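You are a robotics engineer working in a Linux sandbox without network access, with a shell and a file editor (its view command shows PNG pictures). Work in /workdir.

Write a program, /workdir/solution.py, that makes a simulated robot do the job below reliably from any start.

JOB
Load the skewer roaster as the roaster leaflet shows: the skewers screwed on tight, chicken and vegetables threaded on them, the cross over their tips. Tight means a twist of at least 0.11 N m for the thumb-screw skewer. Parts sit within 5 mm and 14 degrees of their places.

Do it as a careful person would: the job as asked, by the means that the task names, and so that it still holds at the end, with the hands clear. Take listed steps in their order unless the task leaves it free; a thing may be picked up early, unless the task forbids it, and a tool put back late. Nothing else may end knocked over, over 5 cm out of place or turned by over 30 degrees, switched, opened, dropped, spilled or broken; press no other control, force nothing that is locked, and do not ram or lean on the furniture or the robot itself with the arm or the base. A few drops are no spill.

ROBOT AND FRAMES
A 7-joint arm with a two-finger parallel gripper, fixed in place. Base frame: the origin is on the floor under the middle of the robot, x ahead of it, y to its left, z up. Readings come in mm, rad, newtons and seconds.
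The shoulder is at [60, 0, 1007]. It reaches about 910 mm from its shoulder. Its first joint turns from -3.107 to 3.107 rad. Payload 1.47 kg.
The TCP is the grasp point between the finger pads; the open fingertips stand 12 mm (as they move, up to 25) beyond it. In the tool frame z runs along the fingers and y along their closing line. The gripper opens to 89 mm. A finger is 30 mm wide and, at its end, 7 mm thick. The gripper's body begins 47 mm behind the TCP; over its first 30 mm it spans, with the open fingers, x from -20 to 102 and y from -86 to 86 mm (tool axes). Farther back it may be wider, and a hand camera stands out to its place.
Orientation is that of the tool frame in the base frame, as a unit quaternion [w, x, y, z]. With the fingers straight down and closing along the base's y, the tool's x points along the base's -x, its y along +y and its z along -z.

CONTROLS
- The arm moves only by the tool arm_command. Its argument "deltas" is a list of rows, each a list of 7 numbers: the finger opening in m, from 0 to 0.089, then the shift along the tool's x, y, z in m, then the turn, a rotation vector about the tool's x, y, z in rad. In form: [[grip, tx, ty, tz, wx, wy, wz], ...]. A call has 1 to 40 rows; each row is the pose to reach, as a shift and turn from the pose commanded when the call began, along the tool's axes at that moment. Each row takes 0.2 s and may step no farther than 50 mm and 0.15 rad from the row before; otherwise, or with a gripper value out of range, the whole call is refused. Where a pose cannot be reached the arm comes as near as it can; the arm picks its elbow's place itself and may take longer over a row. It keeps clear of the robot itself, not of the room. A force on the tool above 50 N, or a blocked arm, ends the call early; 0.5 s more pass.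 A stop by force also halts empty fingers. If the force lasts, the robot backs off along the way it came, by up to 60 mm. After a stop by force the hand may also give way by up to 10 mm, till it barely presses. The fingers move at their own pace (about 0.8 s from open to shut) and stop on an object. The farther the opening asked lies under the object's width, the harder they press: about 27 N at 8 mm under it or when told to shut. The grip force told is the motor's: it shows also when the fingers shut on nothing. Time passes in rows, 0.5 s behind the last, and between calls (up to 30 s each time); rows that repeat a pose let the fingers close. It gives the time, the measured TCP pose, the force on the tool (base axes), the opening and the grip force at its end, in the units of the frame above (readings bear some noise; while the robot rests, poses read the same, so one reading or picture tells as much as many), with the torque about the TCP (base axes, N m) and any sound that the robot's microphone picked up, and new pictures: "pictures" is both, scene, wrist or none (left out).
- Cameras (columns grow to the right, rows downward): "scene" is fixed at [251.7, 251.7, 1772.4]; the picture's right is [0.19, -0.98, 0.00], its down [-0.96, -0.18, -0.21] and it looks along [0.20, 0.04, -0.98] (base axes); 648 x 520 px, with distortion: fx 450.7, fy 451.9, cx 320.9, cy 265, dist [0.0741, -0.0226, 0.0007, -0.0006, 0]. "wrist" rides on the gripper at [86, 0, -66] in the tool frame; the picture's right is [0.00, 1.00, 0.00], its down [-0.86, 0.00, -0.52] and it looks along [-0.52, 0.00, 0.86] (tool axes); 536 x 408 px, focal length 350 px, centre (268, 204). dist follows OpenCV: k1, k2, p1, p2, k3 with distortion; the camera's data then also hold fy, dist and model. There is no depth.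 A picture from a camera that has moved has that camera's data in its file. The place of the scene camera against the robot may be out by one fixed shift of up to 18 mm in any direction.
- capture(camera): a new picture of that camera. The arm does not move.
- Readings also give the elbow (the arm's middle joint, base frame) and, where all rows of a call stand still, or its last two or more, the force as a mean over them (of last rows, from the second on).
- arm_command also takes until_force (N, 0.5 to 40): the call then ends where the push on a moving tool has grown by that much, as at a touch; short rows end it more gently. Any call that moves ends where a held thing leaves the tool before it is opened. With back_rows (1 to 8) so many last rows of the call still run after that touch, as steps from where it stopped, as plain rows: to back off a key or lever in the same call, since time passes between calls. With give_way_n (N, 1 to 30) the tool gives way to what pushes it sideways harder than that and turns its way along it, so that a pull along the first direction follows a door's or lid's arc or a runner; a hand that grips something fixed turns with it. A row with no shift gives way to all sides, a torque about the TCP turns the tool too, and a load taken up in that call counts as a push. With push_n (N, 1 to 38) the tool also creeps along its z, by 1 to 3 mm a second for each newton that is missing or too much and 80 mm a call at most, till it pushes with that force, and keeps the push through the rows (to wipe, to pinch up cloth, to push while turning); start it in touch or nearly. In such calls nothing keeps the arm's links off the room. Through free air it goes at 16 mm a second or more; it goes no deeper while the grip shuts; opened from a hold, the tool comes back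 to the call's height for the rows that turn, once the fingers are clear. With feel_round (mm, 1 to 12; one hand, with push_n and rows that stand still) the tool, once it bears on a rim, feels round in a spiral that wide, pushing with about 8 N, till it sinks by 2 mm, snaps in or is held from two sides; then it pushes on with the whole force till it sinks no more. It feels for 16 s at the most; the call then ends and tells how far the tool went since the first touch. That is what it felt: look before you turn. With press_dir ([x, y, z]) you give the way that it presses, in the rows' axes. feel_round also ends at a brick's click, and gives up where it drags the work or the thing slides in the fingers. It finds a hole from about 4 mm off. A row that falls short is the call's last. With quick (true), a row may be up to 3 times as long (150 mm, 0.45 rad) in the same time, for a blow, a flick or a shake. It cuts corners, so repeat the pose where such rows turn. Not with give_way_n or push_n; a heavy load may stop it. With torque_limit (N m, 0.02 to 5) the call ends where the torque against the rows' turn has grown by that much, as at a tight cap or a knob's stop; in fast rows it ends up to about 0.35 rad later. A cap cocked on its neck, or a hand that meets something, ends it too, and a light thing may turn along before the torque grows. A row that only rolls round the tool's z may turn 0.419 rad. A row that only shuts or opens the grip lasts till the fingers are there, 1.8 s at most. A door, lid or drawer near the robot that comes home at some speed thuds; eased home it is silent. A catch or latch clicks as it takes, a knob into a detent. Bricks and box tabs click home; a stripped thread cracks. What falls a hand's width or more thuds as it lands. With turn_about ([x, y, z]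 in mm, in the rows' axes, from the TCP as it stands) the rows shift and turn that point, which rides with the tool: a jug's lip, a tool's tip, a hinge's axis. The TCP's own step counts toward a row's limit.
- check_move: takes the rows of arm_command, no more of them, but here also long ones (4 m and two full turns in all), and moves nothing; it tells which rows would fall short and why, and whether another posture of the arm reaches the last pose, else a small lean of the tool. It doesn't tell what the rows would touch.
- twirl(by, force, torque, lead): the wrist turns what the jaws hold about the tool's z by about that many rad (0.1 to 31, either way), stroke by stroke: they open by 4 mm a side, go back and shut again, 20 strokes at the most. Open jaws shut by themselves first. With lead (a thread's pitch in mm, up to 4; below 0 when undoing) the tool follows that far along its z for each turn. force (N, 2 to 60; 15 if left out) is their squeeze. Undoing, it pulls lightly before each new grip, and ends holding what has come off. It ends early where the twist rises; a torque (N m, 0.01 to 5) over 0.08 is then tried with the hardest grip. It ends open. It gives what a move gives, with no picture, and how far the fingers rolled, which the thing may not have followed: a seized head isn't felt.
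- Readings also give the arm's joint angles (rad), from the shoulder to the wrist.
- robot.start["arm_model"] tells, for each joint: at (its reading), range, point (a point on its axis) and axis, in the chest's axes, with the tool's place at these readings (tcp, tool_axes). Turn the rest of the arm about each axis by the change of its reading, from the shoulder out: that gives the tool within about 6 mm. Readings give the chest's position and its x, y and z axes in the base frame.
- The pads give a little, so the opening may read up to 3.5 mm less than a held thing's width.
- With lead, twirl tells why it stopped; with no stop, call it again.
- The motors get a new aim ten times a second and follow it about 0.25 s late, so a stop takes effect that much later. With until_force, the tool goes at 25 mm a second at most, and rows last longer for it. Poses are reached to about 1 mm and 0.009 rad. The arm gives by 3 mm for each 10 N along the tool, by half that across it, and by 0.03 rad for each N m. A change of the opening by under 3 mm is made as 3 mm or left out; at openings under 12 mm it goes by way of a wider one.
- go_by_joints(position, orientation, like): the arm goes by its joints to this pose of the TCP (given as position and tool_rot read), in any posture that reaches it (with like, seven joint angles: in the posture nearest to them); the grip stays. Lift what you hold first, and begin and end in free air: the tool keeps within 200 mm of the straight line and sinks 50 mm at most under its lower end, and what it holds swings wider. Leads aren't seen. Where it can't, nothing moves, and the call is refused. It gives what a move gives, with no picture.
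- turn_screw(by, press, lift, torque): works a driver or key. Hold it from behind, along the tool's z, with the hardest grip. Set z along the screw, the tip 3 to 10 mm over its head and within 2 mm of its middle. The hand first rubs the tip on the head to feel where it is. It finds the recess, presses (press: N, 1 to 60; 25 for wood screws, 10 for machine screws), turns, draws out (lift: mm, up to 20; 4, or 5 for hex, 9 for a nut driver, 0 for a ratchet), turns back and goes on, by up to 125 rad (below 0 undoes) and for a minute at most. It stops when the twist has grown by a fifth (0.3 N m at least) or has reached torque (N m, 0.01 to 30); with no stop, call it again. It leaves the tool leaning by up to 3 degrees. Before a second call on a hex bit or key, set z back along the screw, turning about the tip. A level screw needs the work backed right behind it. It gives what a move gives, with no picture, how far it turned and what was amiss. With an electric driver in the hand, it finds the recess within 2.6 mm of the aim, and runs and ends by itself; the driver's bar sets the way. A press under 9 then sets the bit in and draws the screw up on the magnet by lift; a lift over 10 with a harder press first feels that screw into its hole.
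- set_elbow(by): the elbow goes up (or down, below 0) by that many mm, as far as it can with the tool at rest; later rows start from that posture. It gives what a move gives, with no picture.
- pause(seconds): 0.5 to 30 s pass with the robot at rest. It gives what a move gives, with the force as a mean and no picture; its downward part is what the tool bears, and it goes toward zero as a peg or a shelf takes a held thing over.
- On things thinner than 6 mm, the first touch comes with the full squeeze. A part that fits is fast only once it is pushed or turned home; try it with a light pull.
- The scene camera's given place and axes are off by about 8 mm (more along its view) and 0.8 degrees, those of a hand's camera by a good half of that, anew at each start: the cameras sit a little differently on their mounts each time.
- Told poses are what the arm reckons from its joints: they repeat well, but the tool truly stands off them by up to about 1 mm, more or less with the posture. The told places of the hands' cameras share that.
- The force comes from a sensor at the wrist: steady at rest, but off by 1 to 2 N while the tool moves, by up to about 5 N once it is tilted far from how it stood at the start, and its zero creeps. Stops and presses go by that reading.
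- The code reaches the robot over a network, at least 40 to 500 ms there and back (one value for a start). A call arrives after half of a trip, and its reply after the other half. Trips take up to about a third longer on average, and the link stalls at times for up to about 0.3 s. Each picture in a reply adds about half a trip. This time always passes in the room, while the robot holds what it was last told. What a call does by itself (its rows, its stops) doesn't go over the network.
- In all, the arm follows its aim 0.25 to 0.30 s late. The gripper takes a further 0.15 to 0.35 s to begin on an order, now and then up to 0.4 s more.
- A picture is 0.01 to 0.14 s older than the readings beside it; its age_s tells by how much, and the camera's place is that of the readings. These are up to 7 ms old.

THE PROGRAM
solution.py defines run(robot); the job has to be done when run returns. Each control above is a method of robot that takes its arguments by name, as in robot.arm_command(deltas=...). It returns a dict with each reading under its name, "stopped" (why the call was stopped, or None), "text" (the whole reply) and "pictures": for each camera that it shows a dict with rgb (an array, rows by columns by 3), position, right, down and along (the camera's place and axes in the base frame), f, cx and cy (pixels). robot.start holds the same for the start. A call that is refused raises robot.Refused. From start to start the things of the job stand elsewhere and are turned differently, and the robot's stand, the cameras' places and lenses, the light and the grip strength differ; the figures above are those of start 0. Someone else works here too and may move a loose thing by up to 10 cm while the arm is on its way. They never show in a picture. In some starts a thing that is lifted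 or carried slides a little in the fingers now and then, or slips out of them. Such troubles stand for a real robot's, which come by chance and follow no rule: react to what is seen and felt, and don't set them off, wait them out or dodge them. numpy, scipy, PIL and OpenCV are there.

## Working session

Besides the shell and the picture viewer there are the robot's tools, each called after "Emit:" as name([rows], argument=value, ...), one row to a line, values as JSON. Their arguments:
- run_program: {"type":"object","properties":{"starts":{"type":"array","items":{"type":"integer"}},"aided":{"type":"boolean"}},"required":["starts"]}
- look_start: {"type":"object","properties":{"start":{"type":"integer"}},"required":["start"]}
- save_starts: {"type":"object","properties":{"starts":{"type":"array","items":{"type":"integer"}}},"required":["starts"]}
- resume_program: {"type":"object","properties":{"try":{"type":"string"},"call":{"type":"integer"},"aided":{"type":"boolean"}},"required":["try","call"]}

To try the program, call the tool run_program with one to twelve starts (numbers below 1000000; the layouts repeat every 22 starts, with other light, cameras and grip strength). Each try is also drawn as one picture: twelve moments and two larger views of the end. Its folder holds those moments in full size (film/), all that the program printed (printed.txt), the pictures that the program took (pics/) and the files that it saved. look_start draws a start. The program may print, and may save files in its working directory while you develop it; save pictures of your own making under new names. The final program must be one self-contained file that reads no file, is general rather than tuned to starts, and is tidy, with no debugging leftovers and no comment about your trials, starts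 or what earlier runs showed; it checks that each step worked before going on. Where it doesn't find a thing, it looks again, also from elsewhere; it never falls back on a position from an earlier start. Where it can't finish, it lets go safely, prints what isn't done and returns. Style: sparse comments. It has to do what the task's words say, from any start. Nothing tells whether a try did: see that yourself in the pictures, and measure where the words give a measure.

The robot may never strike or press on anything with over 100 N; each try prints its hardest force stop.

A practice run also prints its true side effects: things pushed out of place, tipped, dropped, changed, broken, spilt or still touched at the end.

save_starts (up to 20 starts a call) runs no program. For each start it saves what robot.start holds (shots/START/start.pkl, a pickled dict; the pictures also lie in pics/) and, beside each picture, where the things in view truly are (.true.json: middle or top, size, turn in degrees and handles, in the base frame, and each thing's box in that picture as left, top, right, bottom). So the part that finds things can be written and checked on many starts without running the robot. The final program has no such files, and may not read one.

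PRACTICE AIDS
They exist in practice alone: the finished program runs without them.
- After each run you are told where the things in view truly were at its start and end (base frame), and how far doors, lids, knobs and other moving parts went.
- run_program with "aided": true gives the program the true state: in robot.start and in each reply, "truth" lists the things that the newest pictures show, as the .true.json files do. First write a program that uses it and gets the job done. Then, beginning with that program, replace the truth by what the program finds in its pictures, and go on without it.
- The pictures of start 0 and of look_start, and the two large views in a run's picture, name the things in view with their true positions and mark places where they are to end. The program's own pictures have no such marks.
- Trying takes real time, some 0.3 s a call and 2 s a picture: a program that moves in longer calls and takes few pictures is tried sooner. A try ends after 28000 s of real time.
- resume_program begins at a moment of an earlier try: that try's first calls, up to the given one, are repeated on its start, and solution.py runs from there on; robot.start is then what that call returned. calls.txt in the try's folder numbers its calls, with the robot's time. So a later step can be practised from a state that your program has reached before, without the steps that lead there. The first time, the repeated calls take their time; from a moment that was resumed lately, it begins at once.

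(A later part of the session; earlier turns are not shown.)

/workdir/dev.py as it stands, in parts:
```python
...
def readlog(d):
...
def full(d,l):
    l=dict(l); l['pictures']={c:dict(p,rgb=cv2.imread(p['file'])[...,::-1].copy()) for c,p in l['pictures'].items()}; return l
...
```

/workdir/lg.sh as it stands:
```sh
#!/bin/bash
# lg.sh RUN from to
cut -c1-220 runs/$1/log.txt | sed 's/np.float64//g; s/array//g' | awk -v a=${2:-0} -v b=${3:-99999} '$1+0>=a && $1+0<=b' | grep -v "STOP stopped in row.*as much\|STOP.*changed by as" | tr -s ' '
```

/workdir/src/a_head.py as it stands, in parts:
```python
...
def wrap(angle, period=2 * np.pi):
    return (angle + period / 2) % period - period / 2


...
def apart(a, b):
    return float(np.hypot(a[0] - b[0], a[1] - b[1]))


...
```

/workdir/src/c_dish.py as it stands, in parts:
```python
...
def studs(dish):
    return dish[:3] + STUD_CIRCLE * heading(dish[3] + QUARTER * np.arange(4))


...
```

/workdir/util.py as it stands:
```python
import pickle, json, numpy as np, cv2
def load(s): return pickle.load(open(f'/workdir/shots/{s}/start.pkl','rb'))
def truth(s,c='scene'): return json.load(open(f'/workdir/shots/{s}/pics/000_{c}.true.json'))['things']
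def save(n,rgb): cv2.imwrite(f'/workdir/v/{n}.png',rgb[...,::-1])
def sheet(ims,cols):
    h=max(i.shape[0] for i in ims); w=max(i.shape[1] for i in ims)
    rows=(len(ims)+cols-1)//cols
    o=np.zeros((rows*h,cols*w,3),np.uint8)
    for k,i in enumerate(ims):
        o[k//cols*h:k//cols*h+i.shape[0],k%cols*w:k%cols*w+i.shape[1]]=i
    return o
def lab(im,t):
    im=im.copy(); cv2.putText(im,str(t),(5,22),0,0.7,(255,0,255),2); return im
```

View /workdir/v/a.png

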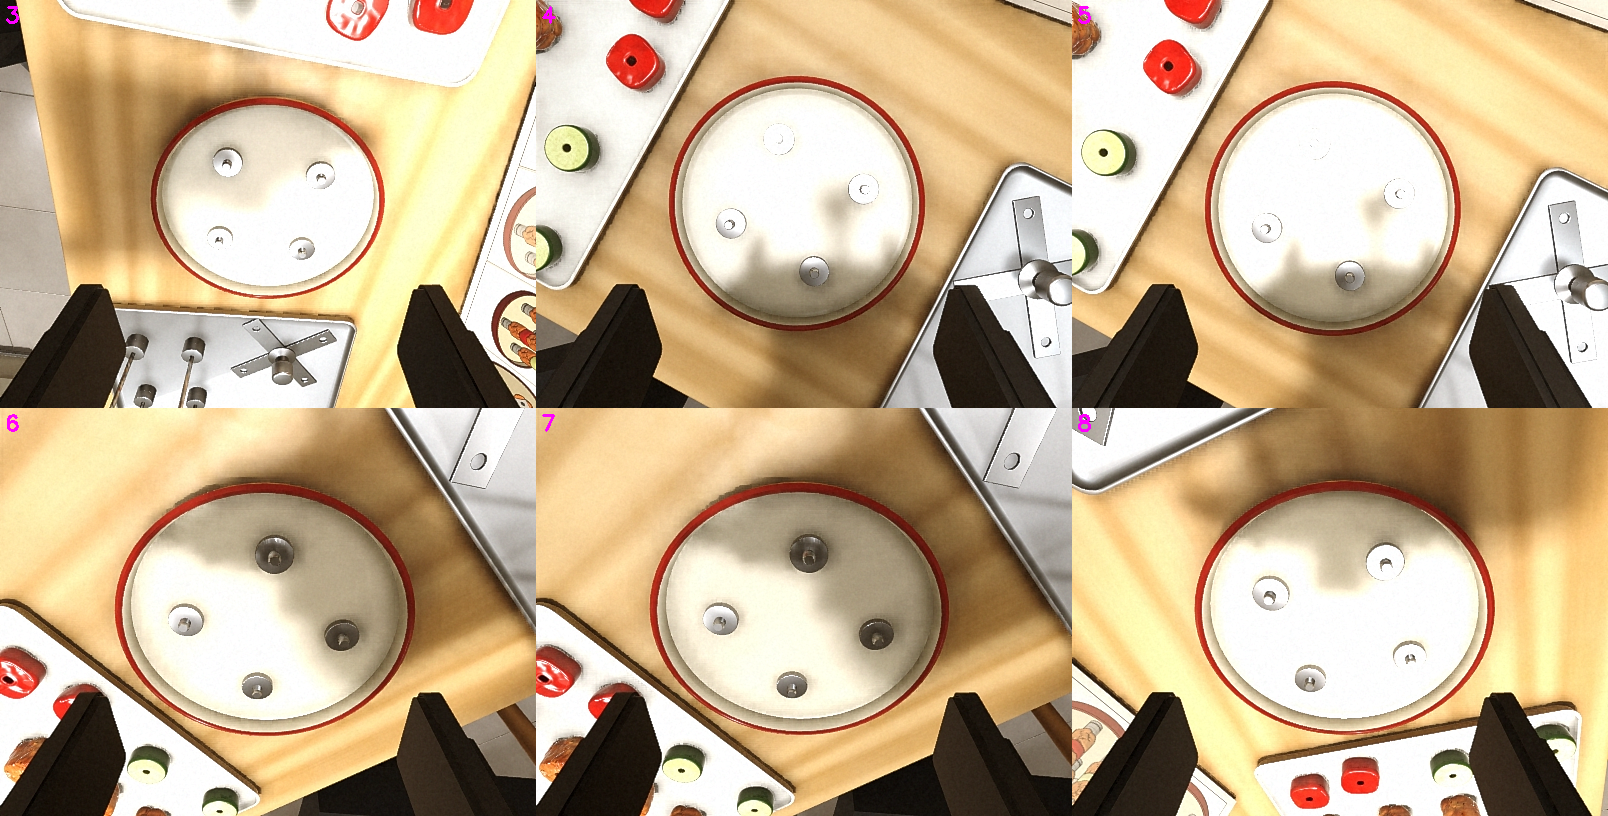

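```bash
cd /workdir && f(){ echo "#### $1"; ./lg.sh 017_start$1 $2 $3 | grep -v "redo\|refine\|^[0-9]* track\|dish Fit" | cut -c1-170; }; grep -c TROUBLE runs/017_*/log.txt; for s in 45 50; do n=$(grep -m1 "met something" runs/017_start$s/log.txt | cut -d' ' -f1); f $s $((n-8)) $((n+16)); done; for s in 41 43 45 47 48 50 51 53 54; do echo $s; grep -h "TROUBLE\|DROPPED\|SOUND\|blocked" runs/017_start$s/log.txt | cut -c1-150 | head -12; done
```

```text
runs/017_start2/log.txt:6
runs/017_start41/log.txt:0
runs/017_start42/log.txt:8
runs/017_start43/log.txt:1
runs/017_start45/log.txt:12
runs/017_start47/log.txt:0
runs/017_start48/log.txt:1
runs/017_start49/log.txt:9
runs/017_start50/log.txt:8
runs/017_start51/log.txt:8
runs/017_start53/log.txt:2
runs/017_start54/log.txt:5
#### 45
334 == thread 0 pepper
338 take [482.64 0.82 742.89] twist 0.169 lean 0.0 room 22.485 ERR [-0.36 0.82 -1.11] -0
339 TROUBLE the fingers met something over the pepper
341 == thread 0 pepper
344 take [482.89 0.79 743.39] twist 0.241 lean 0.0 room 21.366 ERR [-0.11 0.79 -0.61] 1
345 TROUBLE the fingers met something over the pepper
347 == thread 0 pepper
350 take [482.71 1.1 743.1 ] twist 0.236 lean 0.0 room 21.553 ERR [-0.29 1.1 -0.9 ] 4
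351 TROUBLE the fingers met something over the pepper
353 == thread 0 pepper
#### 50
263 threaded chicken False over seat 18.275 lowest 18.0 twist 0.444
266 == thread 1 chicken
270 take [198.99 402.47 738.93] twist 0.445 lean 0.0 room 48.058 ERR [-0.01 0.47 -1.07] 1
271 TROUBLE the fingers met something over the chicken
273 == thread 1 chicken
276 take [199.04 402.27 738.87] twist 0.428 lean 0.0 room 47.74 ERR [ 0.04 0.27 -1.13] -2
277 TROUBLE the fingers met something over the chicken
279 == thread 1 chicken
282 take [199.11 402.55 738.97] twist 0.433 lean 0.0 room 47.618 ERR [ 0.11 0.55 -1.03] 0
283 TROUBLE the fingers met something over the chicken
285 == thread 1 chicken
41
43
269 blocked 0 [-0.58 -0.06 -6.11] [-0.63  0.41 -0.15]
272 blocked 1.5 [ 1.42 -0.16 -2.81] [-0.11 -0.5  -0.16]
332 blocked 0 [ 0.03  0.43 -5.55] [-0.4  -0.07 -0.37]
335 blocked 1.5 [ 1.43  0.33 -3.75] [ 0.18 -0.41  0.11]
353 blocked 0 [-0.81  0.04 -5.48] [-0.42 -0.24 -0.33]
356 blocked 1.5 [ 1.69 -1.16 -1.58] [-0.1   0.18 -0.28]
359 blocked -1.5 [-0.91  0.94 -5.88] [0.02 0.29 0.35]
362 blocked 3 [ 2.79 -1.36 -0.78] [-0.18 -0.05 -0.66]
366 blocked -3 [-2.41  1.24 -8.28] [ 0.91  0.37 -0.36]
369 blocked 4.5 [ 3.39 -1.86 -0.38] [-0.2  -0.11 -0.2 ]
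372 blocked -4.5 [-2.71  1.24 -5.58] [ 0.85  0.26 -0.44]
374 TROUBLE the courgette does not go over the tip
45
339 TROUBLE the fingers met something over the pepper
345 TROUBLE the fingers met something over the pepper
351 TROUBLE the fingers met something over the pepper
357 TROUBLE the fingers met something over the pepper
471 TROUBLE the fingers met something over the chicken
477 TROUBLE the fingers met something over the chicken
483 TROUBLE the fingers met something over the chicken
489 TROUBLE the fingers met something over the chicken
495 TROUBLE the fingers met something over the chicken
501 TROUBLE the fingers met something over the chicken
507 TROUBLE the fingers met something over the chicken
513 TROUBLE the fingers met something over the chicken
47
322 blocked 0 [ 0.14 -0.01 -6.13] [-0.19  0.2   0.02]
325 blocked 1.5 [ 1.34 -0.11 -4.53] [-0.48 -0.07 -0.12]
391 blocked 0 [ 0.28 -0.02 -5.74] [-0.32 -0.17  0.  ]
48
367 TROUBLE the chicken has moved
50
271 TROUBLE the fingers met something over the chicken
277 TROUBLE the fingers met something over the chicken
283 TROUBLE the fingers met something over the chicken
289 TROUBLE the fingers met something over the chicken
297 TROUBLE the fingers met something over the chicken
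303 TROUBLE the fingers met something over the chicken
310 TROUBLE the fingers met something over the chicken
316 TROUBLE the fingers met something over the chicken
51
296 blocked 0 [-0.11 -0.26 -5.15] [-0.84 -0.35 -0.44]
299 blocked 1.5 [ 0.79  0.94 -3.45] [-0.5  -0.46 -0.55]
318 blocked 0 [-0.29 -0.11 -5.02] [-0.3   0.61 -0.58]
321 blocked 1.5 [ 1.01  0.99 -2.72] [-0.8   0.06 -0.14]
324 blocked -1.5 [-0.79 -0.71 -6.52] [-0.12 -0.2  -0.19]
327 blocked 3 [ 2.81  2.49 -1.02] [-0.31  0.32 -0.16]
345 blocked 0 [-0.36 -0.03 -5.06] [-0.56 -0.18  0.2 ]
348 blocked 1.5 [ 1.24  1.37 -2.76] [ 0.16 -0.32 -0.25]
365 blocked 0 [ 0.68  0.22 -3.65] [-0.13 -0.53  0.15]
368 blocked 1.5 [ 1.08  1.02 -3.35] [-0.09  0.27  0.49]
387 blocked 0 [-0.29 -0.42 -5.99] [-0.65  0.24 -0.48]
390 blocked 1.5 [ 1.51  0.48 -2.39] [-0.4  -0.04 -0.54]
53
425 TROUBLE the chicken has shifted in the fingers
442 blocked 0 [ 0.19  0.75 -7.24] [0.86 0.7  0.34]
479 TROUBLE no chicken was found within reach
54
301 blocked 0 [ 0.18  0.07 -4.37] [-1.1   0.35 -0.84]
304 blocked 1.5 [ 0.88  0.47 -3.07] [-0.55  0.41 -0.1 ]
310 blocked -1.5 [-0.72 -1.23 -8.57] [ 0.21  1.12 -0.43]
313 blocked 3 [ 2.38  1.77 -0.97] [-0.61 -0.16 -0.65]
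316 blocked -3 [-1.72 -1.73 -3.87] [ 1.22  1.07 -0.85]
319 blocked 4.5 [ 3.08  3.47 -0.07] [-0.01 -0.06 -0.62]
322 blocked -4.5 [-2.52 -2.83 -2.17] [ 0.78  0.19 -0.67]
324 TROUBLE the chicken does not go over the tip
342 blocked 0 [ 0.18 -0.17 -5.14] [-0.47  0.09 -0.33]
345 blocked 1.5 [ 0.48  0.53 -3.94] [-0.93 -0.06 -0.42]
349 blocked -1.5 [-0.72 -1.37 -8.64] [0.9  1.27 0.66]
352 blocked 3 [ 1.88  1.33 -3.04] [-0.16  0.33  0.04]
```

```bash
cd /workdir && f(){ echo "#### $1"; ./lg.sh 017_start$1 $2 $3 | grep -v "redo\|refine\|dish Fit" | cut -c1-150; }; f 43 258 280; f 43 343 400;  f 51 286 335; python - <<'E'
from dev import *
for d,ns in (('017_start50',(270,271,272,277)),('017_start45',(338,339,345,363,364,470,471,477))):
    L=readlog(d)
    for n in ns:
        l=L[n]; print(n,l['kw'].get('deltas')[1],l['position'],l['force'],np.round(l['joint angles'],2),(l['stopped'] or '')[:60])
E
```

```text
#### 43
259 == thread 0 chicken
262 take [413.35 190.33 743.05] twist -0.533 lean 0.0 room 19.188 ERR [ 0.35 0.33 -0.95] -3
264 grip 36.4 7.3 [-0.15 -0.23 -0.18]
265 in hand 0 [-1.42 -0.11 0. ] [] 0.8 grip 36.4 7.3 TRUE [ 0.46 0.19 -0.94] tilt 0
266 track [ 0.16 0.07 -0.06 0. ] 0.944 195
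266 in hand 1 [ 0. 0. -0.05] [] 0.65 grip 36.4 6.6 TRUE [ 0.25 0.07 -1.18] tilt 0
269 blocked 0 [-0.58 -0.06 -6.11] [-0.63 0.41 -0.15]
272 blocked 1.5 [ 1.42 -0.16 -2.81] [-0.11 -0.5 -0.16]
278 threaded chicken False over seat 18.39 lowest 18.0 twist 0.071
#### 43
344 == thread 1 courgette
347 take [413.36 115.26 743.1 ] twist 0.0 lean 0.0 room 31.348 ERR [ 0.36 0.26 -0.9 ] 28
349 grip 36.0 13.4 [0.54 0.24 0.28]
350 in hand 0 [-1.22 0.02 -0.01] [] 1.0 grip 36.0 13.3 TRUE [ 0.09 -0.18 -0.93] tilt 0
351 track [ 0.78 -0.14 0.06 0.01] 0.912 216
351 in hand 1 [-0. 0. -0.04] [] 1.0 grip 36.0 13.6 TRUE [-0.26 0.09 -0.56] tilt 0
353 blocked 0 [-0.81 0.04 -5.48] [-0.42 -0.24 -0.33]
356 blocked 1.5 [ 1.69 -1.16 -1.58] [-0.1 0.18 -0.28]
359 blocked -1.5 [-0.91 0.94 -5.88] [0.02 0.29 0.35]
362 blocked 3 [ 2.79 -1.36 -0.78] [-0.18 -0.05 -0.66]
366 blocked -3 [-2.41 1.24 -8.28] [ 0.91 0.37 -0.36]
369 blocked 4.5 [ 3.39 -1.86 -0.38] [-0.2 -0.11 -0.2 ]
372 blocked -4.5 [-2.71 1.24 -5.58] [ 0.85 0.26 -0.44]
374 TROUBLE the courgette does not go over the tip
380 == thread 1 courgette
383 take [415.01 115.07 743.31] twist 0.0 lean 0.0 room 32.939 ERR [ 0.01 0.07 -0.69] 27
385 grip 36.4 12.6 [-0.41 0.43 0.57]
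386 in hand 0 [-1.33 -0.54 0. ] [] 0.95 grip 36.4 12.7 TRUE [ 0.34 0.35 -0.72] tilt 0
387 track [-0.17 0.12 -0.05 0. ] 0.88 216
387 in hand 1 [ 0. 0. -0.04] [] 0.9 grip 36.4 12.6 TRUE [ 0.63 0.39 -1.39] tilt 0
389 blocked 0 [ 0.56 -0.5 -3.67] [-0.23 -0.11 -0.36]
392 blocked 1.5 [ 1.16 0.1 -2.77] [-0.24 0.26 -0.59]
400 threaded courgette True over seat -0.671 lowest -4.0 twist -0.427
#### 51
286 tighten -1.896 0.1 [0.17 0.3 ] zero 0.028 creep 0
287 == thread 0 chicken
290 take [249.66 377.24 742.85] twist 0.107 lean 0.0 room 16.357 ERR [-0.34 0.24 -1.15] -0
292 grip 36.9 8.0 [0.54 0.46 0.72]
293 in hand 0 [-1.75 0.22 0. ] [] 0.95 grip 36.9 8.2 TRUE [ 1.41 0.14 -2.07] tilt 0
294 track [ 0.09 -0.29 -0.34 0. ] 0.971 174
294 in hand 1 [ 0. 0. -0.08] [] 0.85 grip 36.9 7.7 TRUE [ 1.38 0.3 -1.47] tilt 0
296 blocked 0 [-0.11 -0.26 -5.15] [-0.84 -0.35 -0.44]
299 blocked 1.5 [ 0.79 0.94 -3.45] [-0.5 -0.46 -0.55]
305 threaded chicken False over seat 17.05 lowest 17.0 twist 0.288
308 == thread 1 chicken
312 take [348.69 476.23 742.62] twist -0.708 lean 0.0 room 16.729 ERR [-0.31 0.23 -1.38] -1
314 grip 36.9 7.6 [0.31 0.47 0.45]
315 in hand 0 [-1.51 -0.46 0. ] [] 0.85 grip 36.9 7.5 TRUE [ 0.56 1.02 -2.16] tilt 0
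316 track [ 0.53 0.2 -0.17 0. ] 0.942 189
316 in hand 1 [ 0. 0. -0.03] [] 0.7 grip 36.9 7.8 TRUE [ 0.36 0.32 -1.93] tilt 0
318 blocked 0 [-0.29 -0.11 -5.02] [-0.3 0.61 -0.58]
321 blocked 1.5 [ 1.01 0.99 -2.72] [-0.8 0.06 -0.14]
324 blocked -1.5 [-0.79 -0.71 -6.52] [-0.12 -0.2 -0.19]
327 blocked 3 [ 2.81 2.49 -1.02] [-0.31 0.32 -0.16]
332 threaded chicken False over seat 17.576 lowest 17.0 twist 0.141
335 == thread 2 chicken
270 11 [198.7, 402.6, 816.2] [-0.7, 0.2, 0.5] [ 0.8   0.12  0.43  2.4  -0.08  0.64 -0.38] 
271 10 [198.9, 402.7, 774.1] [-1.6, 0.2, 1.9] [ 0.92  0.23  0.31  2.41 -0.14  0.52 -0.34] stopped in row 10: the force on the tool changed by as much 
272 3 [198.8, 402.5, 773.2] [-0.7, 0.3, 0.5] [ 0.92  0.23  0.31  2.41 -0.14  0.51 -0.33] 
277 10 [199.7, 402.7, 774.2] [-1.1, 0.1, 2.1] [ 0.86  0.24  0.36  2.41 -0.17  0.52 -0.3 ] stopped in row 10: the force on the tool changed by as much 
338 3 [482.8, 0.4, 815.3] [0.0, 0.2, 0.6] [-0.16  0.1   0.15  2.41 -0.02  0.62 -0.15] 
339 11 [482.3, 0.1, 773.8] [-0.9, 0.2, 2.0] [-0.15  0.21  0.14  2.43 -0.06  0.5  -0.13] stopped in row 11: the force on the tool changed by as much 
345 10 [482.4, 1.0, 773.3] [-0.8, -0.1, 1.5] [-0.12  0.22  0.12  2.42 -0.05  0.51 -0.2 ] stopped in row 10: the force on the tool changed by as much 
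363 11 [483.6, 1.1, 771.6] [-1.0, 0.1, 3.1] [-0.06  0.22  0.06  2.42 -0.03  0.5  -0.18] 
364 3 [483.2, 0.6, 770.6] [-0.5, 0.0, 1.0] [-0.06  0.22  0.06  2.42 -0.03  0.5  -0.19] 
470 4 [404.3, 245.7, 816.2] [-0.6, -0.1, 0.6] [ 0.24  0.11  0.38  2.41 -0.06  0.64  0.54] 
471 10 [404.5, 245.7, 773.8] [-1.1, -0.6, 2.0] [ 0.26  0.23  0.35  2.42 -0.16  0.52  0.61] stopped in row 10: the force on the tool changed by as much 
477 11 [403.8, 246.2, 773.8] [-1.4, -0.5, 1.8] [ 0.28  0.22  0.33  2.42 -0.15  0.52  0.59] stopped in row 11: the force on the tool changed by as much 
```

```bash
cd /workdir && f(){ echo "#### $1"; ./lg.sh 017_start$1 $2 $3 | grep -v "redo\|refine\|dish Fit\|blocked" | cut -c1-150; }; grep -n "pepper" runs/017_start51/log.txt | cut -c1-120; n=$(grep "== thread" runs/017_start51/log.txt | grep pepper | head -1| cut -d' ' -f1); f 51 $n $((n+70)) | head -40; f 53 8 18; f 53 415 480; f 54 8 18; f 54 585 640
```

```text
147:398 == thread 1 pepper
155:408 threaded pepper True over seat -0.019 lowest -4.0 twist 0.131
167:427 == thread 3 pepper
188:455 threaded pepper True over seat 4.272 lowest -4.0 twist 0.317
#### 51
398 == thread 1 pepper
401 take [402.1 423.52 743.35] twist -0.67 lean 0.0 room 21.605 ERR [ 0.1 0.52 -0.65] -1
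403 grip 36.9 4.9 [-0.4 -0.12 -0.18]
404 in hand 0 [-0.54 -0.31 0. ] [] 0.8 grip 36.9 5.2 TRUE [-0.49 0.34 -1.02] tilt 0
405 track [ 0.19 0.27 -0.08 0. ] 0.877 187
405 in hand 1 [ 0. 0. -0.1] [] 0.75 grip 36.9 5.0 TRUE [-0.86 0.2 -0.58] tilt 0
408 threaded pepper True over seat -0.019 lowest -4.0 twist 0.131
411 == thread 2 courgette
414 take [302.87 324.45 742.91] twist -0.0 lean 0.0 room 45.591 ERR [-0.13 0.45 -1.09] 41
416 grip 35.6 9.5 [-0.37 -0.05 0.77]
418 in hand 0 [-1.52 -0.5 -0.01] [] 1.0 grip 35.6 9.9 TRUE [ 0.1 0.04 -1.46] tilt 0
420 track [-0.02 0.38 0.11 -0. ] 0.852 243
420 in hand 1 [ 0. 0. -0.02] [] 0.95 grip 35.6 9.9 TRUE [ 1.05 0.63 -0.72] tilt 0
424 threaded courgette True over seat -1.135 lowest -4.0 twist 0.492
427 == thread 3 pepper
431 take [397.59 526.51 742.73] twist -0.302 lean 0.0 room 40.979 ERR [ 0.59 0.51 -1.27] -4
433 grip 36.9 4.4 [-0.19 0.19 0.45]
434 in hand 0 [-0.83 -0.27 -0. ] [] 0.65 grip 36.9 4.2 TRUE [ 0.05 0.7 -1.2 ] tilt 0
435 track [-0.15 -0.14 -0.53 -0. ] 0.822 213
435 in hand 1 [-0. 0. -0.01] [] 0.65 grip 36.9 6.4 TRUE [ 0.08 0.24 -1.53] tilt 0
455 threaded pepper True over seat 4.272 lowest -4.0 twist 0.317
458 == thread 0 chicken
462 take [217.83 471.47 742.63] twist -0.74 lean 0.0 room 36.15 ERR [-0.17 0.47 -1.37] 6
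464 grip 36.9 7.1 [-0.23 0.03 0.44]
465 in hand 0 [-1.62 -0.46 0.01] [] 0.75 grip 36.9 7.1 TRUE [ 0.52 0.72 -2.03] tilt 0
468 track [ 0.09 -0.39 -0.4 -0. ] 0.931 173
468 in hand 1 [-0. 0. 0.03] [] 0.8 grip 36.9 6.8 TRUE [ 0.47 0.08 -1.51] tilt 1
#### 53
11 survey [277.69 588.4 739.5 ] ['ch', 'ch', 'ch', 'co', 'ch', 'ch', 'ch', 'ch', 'ch', 'co', 'pe', 'pe']
17 survey [667.03 158.5 739.5 ] ['sk', 'sk', 'sk', 'sk', 'cr']
17 leaflet [642.93 477.14 739.5 ] 0.788 0.688
17 == screw_on 1
#### 53
417 == thread 2 chicken
422 take [200.91 699.17 739.44] twist -0.752 lean 0.05 room 95.866 ERR [-0.09 0.17 -0.56] 2
424 grip 36.3 6.4 [ 0.16 -0.09 0.01]
425 in hand 0 [ 0.2 -0.2 0.02] [] 0.4 grip 36.3 6.4 TRUE [-0.01 0.11 -0.05] tilt 0
425 TROUBLE the chicken has shifted in the fingers
432 == thread 2 chicken
435 take [200.97 699.15 739.51] twist -0.749 lean 0.05 room 95.936 ERR [-0.03 0.15 -0.49] 4
437 grip 36.7 6.0 [ 0.29 -0.57 0.44]
438 in hand 0 [1.1 0.55 0.05] [] 0.6 grip 36.7 5.7 TRUE [-1.19 -0.16 -0.18] tilt 0
440 track [-0.7 0.16 -0.03 0.01] 0.74 246
440 in hand 1 [ 0.05 -0. -0.84] [] 0.55 grip 36.7 5.9 TRUE [-1.41 0.53 0.31] tilt 1
448 threaded chicken True over seat 0.959 lowest -4.0 twist -0.039
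451 == thread 3 chicken
455 survey [264.37 578.31 739.5 ] ['ch']
459 survey [675.67 169.38 739.5 ] ['cr']
463 survey [388.02 744.89 739.5 ] ['ch']
468 survey [841.53 293.99 739.5 ] ['cr']
472 survey [ 99.46 629.16 739.5 ] []
476 survey [727.47 4.77 739.5 ] ['cr']
479 survey [427.71 331.3 739.5 ] []
479 TROUBLE no chicken was found within reach
#### 54
8 == take_stock
13 survey [475.03 468.47 739.17] ['co', 'ch', 'ch', 'co', 'ch', 'ch', 'ch', 'ch', 'ch', 'ch', 'pe', 'pe']
#### 54
587 take [361.78 565.9 739.21] twist 0.274 lean 0.0 room 116.454 ERR [-1.22 0.9 -0.79] 3
589 grip 36.8 8.0 [1.52 0.1 3.87]
590 in hand 0 [-1.1 1.83 0. ] [] 0.9 grip 36.8 7.3 TRUE [-0.41 1.38 -0.57] tilt 0
591 track [-0.36 0.65 0.18 -0. ] 0.801 236
591 in hand 1 [0. 0. 0.12] [] 0.55 grip 36.8 7.7 TRUE [ 0.05 0.91 -1.14] tilt 1
595 threaded chicken True over seat -0.063 lowest -4.0 twist 0.372
598 == thread 3 chicken
602 survey [383.74 414.61 739.17] []
605 survey [770.77 -17.38 739.17] ['cr']
608 survey [516.81 573.78 739.17] ['ch']
611 survey [943.55 97.46 739.17] ['cr']
616 survey [222.05 474.89 739.17] []
624 survey [ 812.98 -184.7 739.17] ['cr']
632 survey [532.57 158.58 739.17] ['cr']
632 TROUBLE no chicken was found within reach
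634 END calls 634 sim 1536.1 cpu 62.919
```

```bash
cd /workdir && grep leaflet runs/017_start54/log.txt; python - <<'E'
from dev import *
ims=[]
for d,ns in (('017_start53',(0,462,463)),('017_start54',(0,607,608))):
    L=readlog(d)
    for n in ns:
        p=full(d,L[n])['pictures']
        if n==0: ims.append(p['scene']['rgb'][30:438,56:592].copy())
        elif 'wrist' in p: ims.append(lab(p['wrist']['rgb'],n))
save('a',sheet(ims,3))
E
./lg.sh 017_start51 435 456 | grep blocked
```

```text
20 leaflet [779.78 284.34 739.17] 0.731 0.68
438 blocked 0 [ 0.24 -0.06 -5.83] [-0.06 -0.06 -0.04]
441 blocked 1.5 [ 1.14 0.84 -7.33] [-0.49 -0.18 0.35]
444 blocked -1.5 [-0.56 -0.76 -7.73] [1.58 0.53 0.32]
447 blocked 3 [ 2.24 2.24 -5.43] [-0.15 -0.31 -0.13]
450 blocked -3 [-2.36 -1.56 0.17] [ 0.48 -0.26 -0.32]
```

View /workdir/v/a.png

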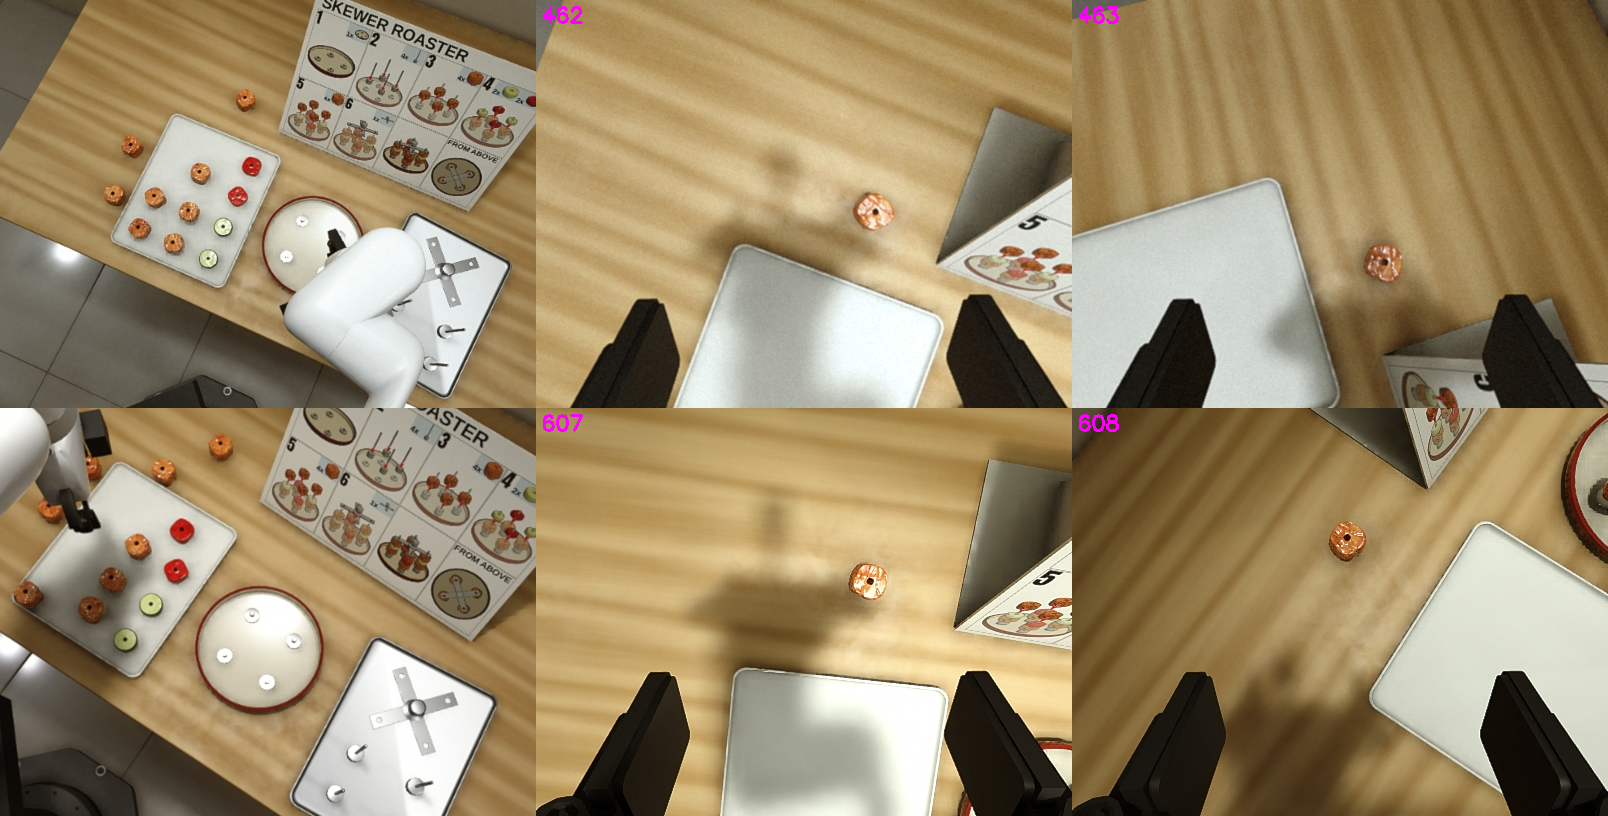

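```bash
cd /workdir && nproc; for s in 2 41 42 43 45 47 48 49 50 51 53 54; do echo $s $(stat -c %y runs/017_start$s/log.txt runs/017_start$s/solution.py runs/017_start$s/film.png | cut -c12-19) $(tail -1 runs/017_start$s/log.txt); done; grep -h "^[0-9]* tighten" runs/017_*/log.txt | cut -d' ' -f4- | tr -s ' ' | head -70; grep -h "^[0-9]* pull" runs/017_*/log.txt | awk '{printf "%s ", $3}'
```

```text
2
2 18:49:09 18:38:34 00:00:00 196 END calls 196 sim 565.6 cpu 59.216
41 19:01:05 18:38:36 00:00:00 452 END calls 452 sim 1160.3 cpu 40.871
42 18:52:37 18:38:54 00:00:00 268 END calls 268 sim 777.6 cpu 39.421
43 19:04:16 18:38:55 00:00:00 520 END calls 520 sim 1373.4 cpu 43.013
45 19:04:11 18:39:16 00:00:00 515 END calls 515 sim 1505.5 cpu 41.499
47 19:01:29 18:38:54 00:00:00 460 END calls 460 sim 1172.3 cpu 41.703
48 19:02:01 18:38:35 00:00:00 445 END calls 445 sim 1267.1 cpu 43.235
49 18:48:51 18:38:54 00:00:00 189 END calls 189 sim 587.5 cpu 48.468
50 18:54:03 18:39:17 00:00:00 318 END calls 318 sim 892.6 cpu 34.646
51 19:22:15 18:38:35 00:00:00 860 END calls 860 sim 1994.8 cpu 59.354
53 19:01:51 18:39:12 00:00:00 481 END calls 481 sim 1224.2 cpu 54.347
54 19:07:24 18:39:16 00:00:00 634 END calls 634 sim 1536.1 cpu 62.919
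0.461 [0.04 0.11 0.11 0.12 0.12 0.14 0.12] zero 0.011 creep 0.002
0.1 [0.21 0.12] zero 0.002 creep 0.015
0.468 [0.08 0.06 0.09 0.07 0.21 0.15] zero 0.015 creep 0.005
0.475 [0.09 0.11 0.08 0.12 0.12 0.14 0.16 0.16] zero -0.025 creep 0.02
0.24 [0.1 0.1 0.16 0.16] zero 0.008 creep 0
0.476 [0.03 0.12 0.13 0.09 0.01 0.05] zero -0.038 creep 0
0.18 [0.13 0.14 0.15 0.23] zero -0.039 creep 0.004
0.481 [0.05 0.01 0.13 0.06 0.15 0.14] zero -0.008 creep 0.028
0.1 [0.19 0.23] zero -0.022 creep 0.011
0.432 [0.06 0.11 0.14 0.12 0.13 0.13 0.16 0.21] zero 0.071 creep 0
0.491 [-0. 0.06 0.09 0.13 0.11 0.15 0.17] zero 0.05 creep 0
0.324 [0.06 0.12 0.1 0.16 0.16] zero -0.038 creep 0
0.533 [0.06 0.01 0.1 0.1 0.08 0.11] zero -0.001 creep 0.007
0.1 [0.27 0.23] zero -0.017 creep 0.005
0.392 [-0. 0.08 0.12 0.12 0.18 0.19] zero -0.021 creep 0.013
0.479 [0.04 0.02 0.11 0.1 0.12 0.07] zero -0.002 creep 0
0.145 [0.12 0.2 0.29] zero -0.016 creep 0.015
0.377 [0.04 0.12 0.13 0.14 0.15 0.17 0.29] zero -0.01 creep 0.045
0.461 [0.04 0.11 0.09 0.1 0.12 0.2 0.16] zero -0.025 creep 0
0.3 [0.08 0.1 0.14 0.18 0.22] zero -0.031 creep 0.032
0.471 [0.09 0.12 0.1 0.08 0.09 0.12] zero -0.014 creep 0.004
0.1 [0.19 0.17] zero -0.029 creep 0
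0.393 [0.06 0.11 0.12 0.13 0.13 0.16 0.16] zero -0.031 creep 0.019
0.31 [0.04 0.11 0.12 0.16 0.11] zero 0.043 creep 0
0.377 [0.07 0.09 0.12 0.12 0.18 0.27] zero 0.063 creep 0
0.32 [0.06 0.13 0.13 0.15 0.19 0.16] zero -0.034 creep 0
0.198 [0.07 0.16 0.14] zero -0.05 creep 0
0.452 [0.07 0.1 0.1 0.15 0.14 0.14 0.21 0.12] zero 0.014 creep 0
0.416 [0.05 0.08 0.08 0.15 0.15 0.13] zero -0.017 creep 0
0.481 [0.03 0.11 0.11 0.08 0.1 0.12] zero 0.073 creep 0
0.1 [0.22 0.13] zero 0.052 creep 0
0.274 [0.07 0.1 0.17 0.19] zero -0.083 creep 0.021
0.479 [0.06 0.07 0.09 0.14 0.11 0.17 0.15] zero 0.006 creep 0
0.26 [0.09 0.1 0.15 0.16] zero -0.072 creep 0
0.456 [0.02 0.08 0.11 0.12 0.12 0.11] zero -0.008 creep 0
0.151 [0.12 0.19 0.28] zero -0.031 creep 0
0.456 [0.06 0.05 0.09 0.14 0.13 0.12] zero -0.066 creep 0
0.1 [0.21 0.07] zero -0.064 creep 0
0.291 [0.09 0.1 0.15 0.16 0.1 ] zero 0.013 creep 0.023
0.468 [0.06 0.06 0.09 0.09 0.1 ] zero 0.039 creep 0
0.1 [0.17 0.3 ] zero 0.028 creep 0
0.522 [0.07 0.12 0.14 0.14 0.11 0.11 0.1 0.12] zero 0.023 creep 0
0.14 [0.14 0.26 0.32] zero 0.023 creep 0
0.255 [0.08 0.1 0.16 0.21] zero 0.027 creep 0
0.446 [0.02 0.04 0.1 0.15 0.14 0.19 0.28] zero -0.018 creep 0
0.238 [0.08 0.12 0.16 0.2 ] zero -0.002 creep 0.015
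0.335 [0.06 0.13 0.12 0.15 0.17 0.15] zero 0.003 creep 0
0.451 [0.09 0.11 0.12 0.1 0.11 0.14 0.21 0.2 ] zero -0.001 creep 0
0.25 [0.07 0.12 0.15 0.14] zero -0.011 creep 0
0.233 [0.08 0.15 0.17 0.18] zero -0.023 creep 0.009
-0.5 -0.2 -0.8 -0.5 -0.5 -0.5 -0.4 -0.1 -0.7 -0.5 -0.5 -0.5 -0.3 -0.6 -0.7 -0.4 -0.2 -0.1 -0.3 -0.4 -0.6 -0.3 -0.7 -0.2 -0.5 -0.6 -0.2 -0.4 -0.3 -0.2 -0.6 -0.5 -0.4 -0.4 -0.4 -0.3 -0.3 -0.5 -0.3 -0.5 -0.4 
```

```bash
cd /workdir && cat > t8.py <<'E'
from dev import *
import re,sys
for d in sorted(glob.glob('runs/%s_start*'%sys.argv[1])):
    d=d[5:]; L=readlog(d); txt=open(f'runs/{d}/log.txt').read().split('\n')
    dish=[re.findall(r'-?\d+\.\d*',t) for t in txt if ' dish Fit' in t]
    if not dish: continue
    dish=np.array(dish[-1][:4],float)
    for i,t in enumerate(txt):
        m=re.match(r'(\d+) == tighten (\d)',t)
        if not m: continue
        n,s=int(m[1]),int(m[2]); p=studs(dish)[s]
        R=[]
        for u in txt[i+1:]:
            if '==' in u: break
            if re.match(r'\d+ tighten',u): R.append(u); e=int(u.split()[0])
        if not R: continue
        def yaw(ls):
            for l in ls:
                if 'wrist' in l['pictures']:
                    for k in l.get('truth') or []:
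                        if 'skewer' in k['name'] and apart(k['centre'],p)<6: return k['yaw']
            return np.nan
        a,b=yaw(L[n+1:n+4]),yaw(L[e+1:])
        turned=sum(float(r.split()[3]) for r in R)+0.08
        dy=np.degrees(dish[3])
        print(d[4:],s,'rel %.0f -> %.0f'%(wrap(a-dy,90),wrap(b-dy,90)),'real %.2f cmd %.2f'%(np.radians(wrap(a-b,360)),turned),' '.join(re.findall(r'\[.*\]',r)[0] for r in R).replace('0.','.').replace('  ',' '))
E
python t8.py 017
```

```text
start2 1 rel -37 -> 29 real 0.42 cmd 0.64 [.04 .11 .11 .12 .12 .14 .12] [.21 .12]
start41 1 rel -37 -> 28 real 0.44 cmd 0.55 [.08 .06 .09 .07 .21 .15]
start41 2 rel -24 -> -42 real 0.31 cmd 0.55 [.09 .11 .08 .12 .12 .14 .16 .16]
start41 0 rel nan -> nan real nan cmd 0.32 [.1 .1 .16 .16]
start41 3 rel -26 -> 39 real 0.44 cmd 0.74 [.03 .12 .13 .09 .01 .05] [.13 .14 .15 .23]
start42 2 rel -21 -> -45 real 0.42 cmd 0.66 [.05 .01 .13 .06 .15 .14] [.19 .23]
start42 1 rel -17 -> -40 real 0.40 cmd 0.51 [.06 .11 .14 .12 .13 .13 .16 .21]
start43 1 rel -15 -> -39 real 0.42 cmd 0.57 [-.  .06 .09 .13 .11 .15 .17]
start43 0 rel -11 -> -34 real 0.40 cmd 0.40 [.06 .12 .1 .16 .16]
start43 2 rel nan -> 43 real nan cmd 0.71 [.06 .01 .1 .1 .08 .11] [.27 .23]
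start43 3 rel -11 -> -36 real 0.44 cmd 0.47 [-.  .08 .12 .12 .18 .19]
start45 0 rel -31 -> 34 real 0.44 cmd 0.70 [.04 .02 .11 .1 .12 .07] [.12 .2 .29]
start45 1 rel -31 -> 35 real 0.42 cmd 0.46 [.04 .12 .13 .14 .15 .17 .29]
start45 3 rel nan -> nan real nan cmd 0.54 [.04 .11 .09 .1 .12 .2 .16]
start45 2 rel -37 -> 32 real 0.37 cmd 0.38 [.08 .1 .14 .18 .22]
start47 1 rel -31 -> 37 real 0.38 cmd 0.65 [.09 .12 .1 .08 .09 .12] [.19 .17]
start47 2 rel -23 -> -44 real 0.37 cmd 0.47 [.06 .11 .12 .13 .13 .16 .16]
start47 3 rel nan -> 35 real nan cmd 0.39 [.04 .11 .12 .16 .11]
start47 0 rel -26 -> 40 real 0.42 cmd 0.46 [.07 .09 .12 .12 .18 .27]
start48 0 rel -31 -> 37 real 0.38 cmd 0.40 [.06 .13 .13 .15 .19 .16]
start48 1 rel -29 -> -45 real 0.28 cmd 0.28 [.07 .16 .14]
start48 3 rel nan -> nan real nan cmd 0.53 [.07 .1 .1 .15 .14 .14 .21 .12]
start48 2 rel -32 -> 34 real 0.42 cmd 0.50 [.05 .08 .08 .15 .15 .13]
start50 1 rel -31 -> 35 real 0.42 cmd 0.66 [.03 .11 .11 .08 .1 .12] [.22 .13]
start50 2 rel -30 -> 40 real 0.35 cmd 0.35 [.07 .1 .17 .19]
start50 0 rel nan -> nan real nan cmd 0.56 [.06 .07 .09 .14 .11 .17 .15]
start50 3 rel -35 -> 36 real 0.33 cmd 0.34 [.09 .1 .15 .16]
start51 1 rel -32 -> 34 real 0.42 cmd 0.69 [.02 .08 .11 .12 .12 .11] [.12 .19 .28]
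start51 2 rel -29 -> 38 real 0.40 cmd 0.64 [.06 .05 .09 .14 .13 .12] [.21 .07]
start51 0 rel nan -> nan real nan cmd 0.37 [.09 .1 .15 .16 .1 ]
start51 3 rel -31 -> 35 real 0.42 cmd 0.65 [.06 .06 .09 .09 .1 ] [.17 .3 ]
start53 1 rel -39 -> 28 real 0.40 cmd 0.74 [.07 .12 .14 .14 .11 .11 .1 .12] [.14 .26 .32]
start53 2 rel -37 -> 34 real 0.33 cmd 0.34 [.08 .1 .16 .21]
start53 0 rel nan -> 20 real nan cmd 0.53 [.02 .04 .1 .15 .14 .19 .28]
start53 3 rel 44 -> 26 real 0.31 cmd 0.32 [.08 .12 .16 .2 ]
start54 1 rel -29 -> 38 real 0.40 cmd 0.42 [.06 .13 .12 .15 .17 .15]
start54 2 rel -33 -> 33 real 0.42 cmd 0.53 [.09 .11 .12 .1 .11 .14 .21 .2 ]
start54 0 rel -26 -> -44 real 0.31 cmd 0.33 [.07 .12 .15 .14]
start54 3 rel nan -> nan real nan cmd 0.31 [.08 .15 .17 .18]
```

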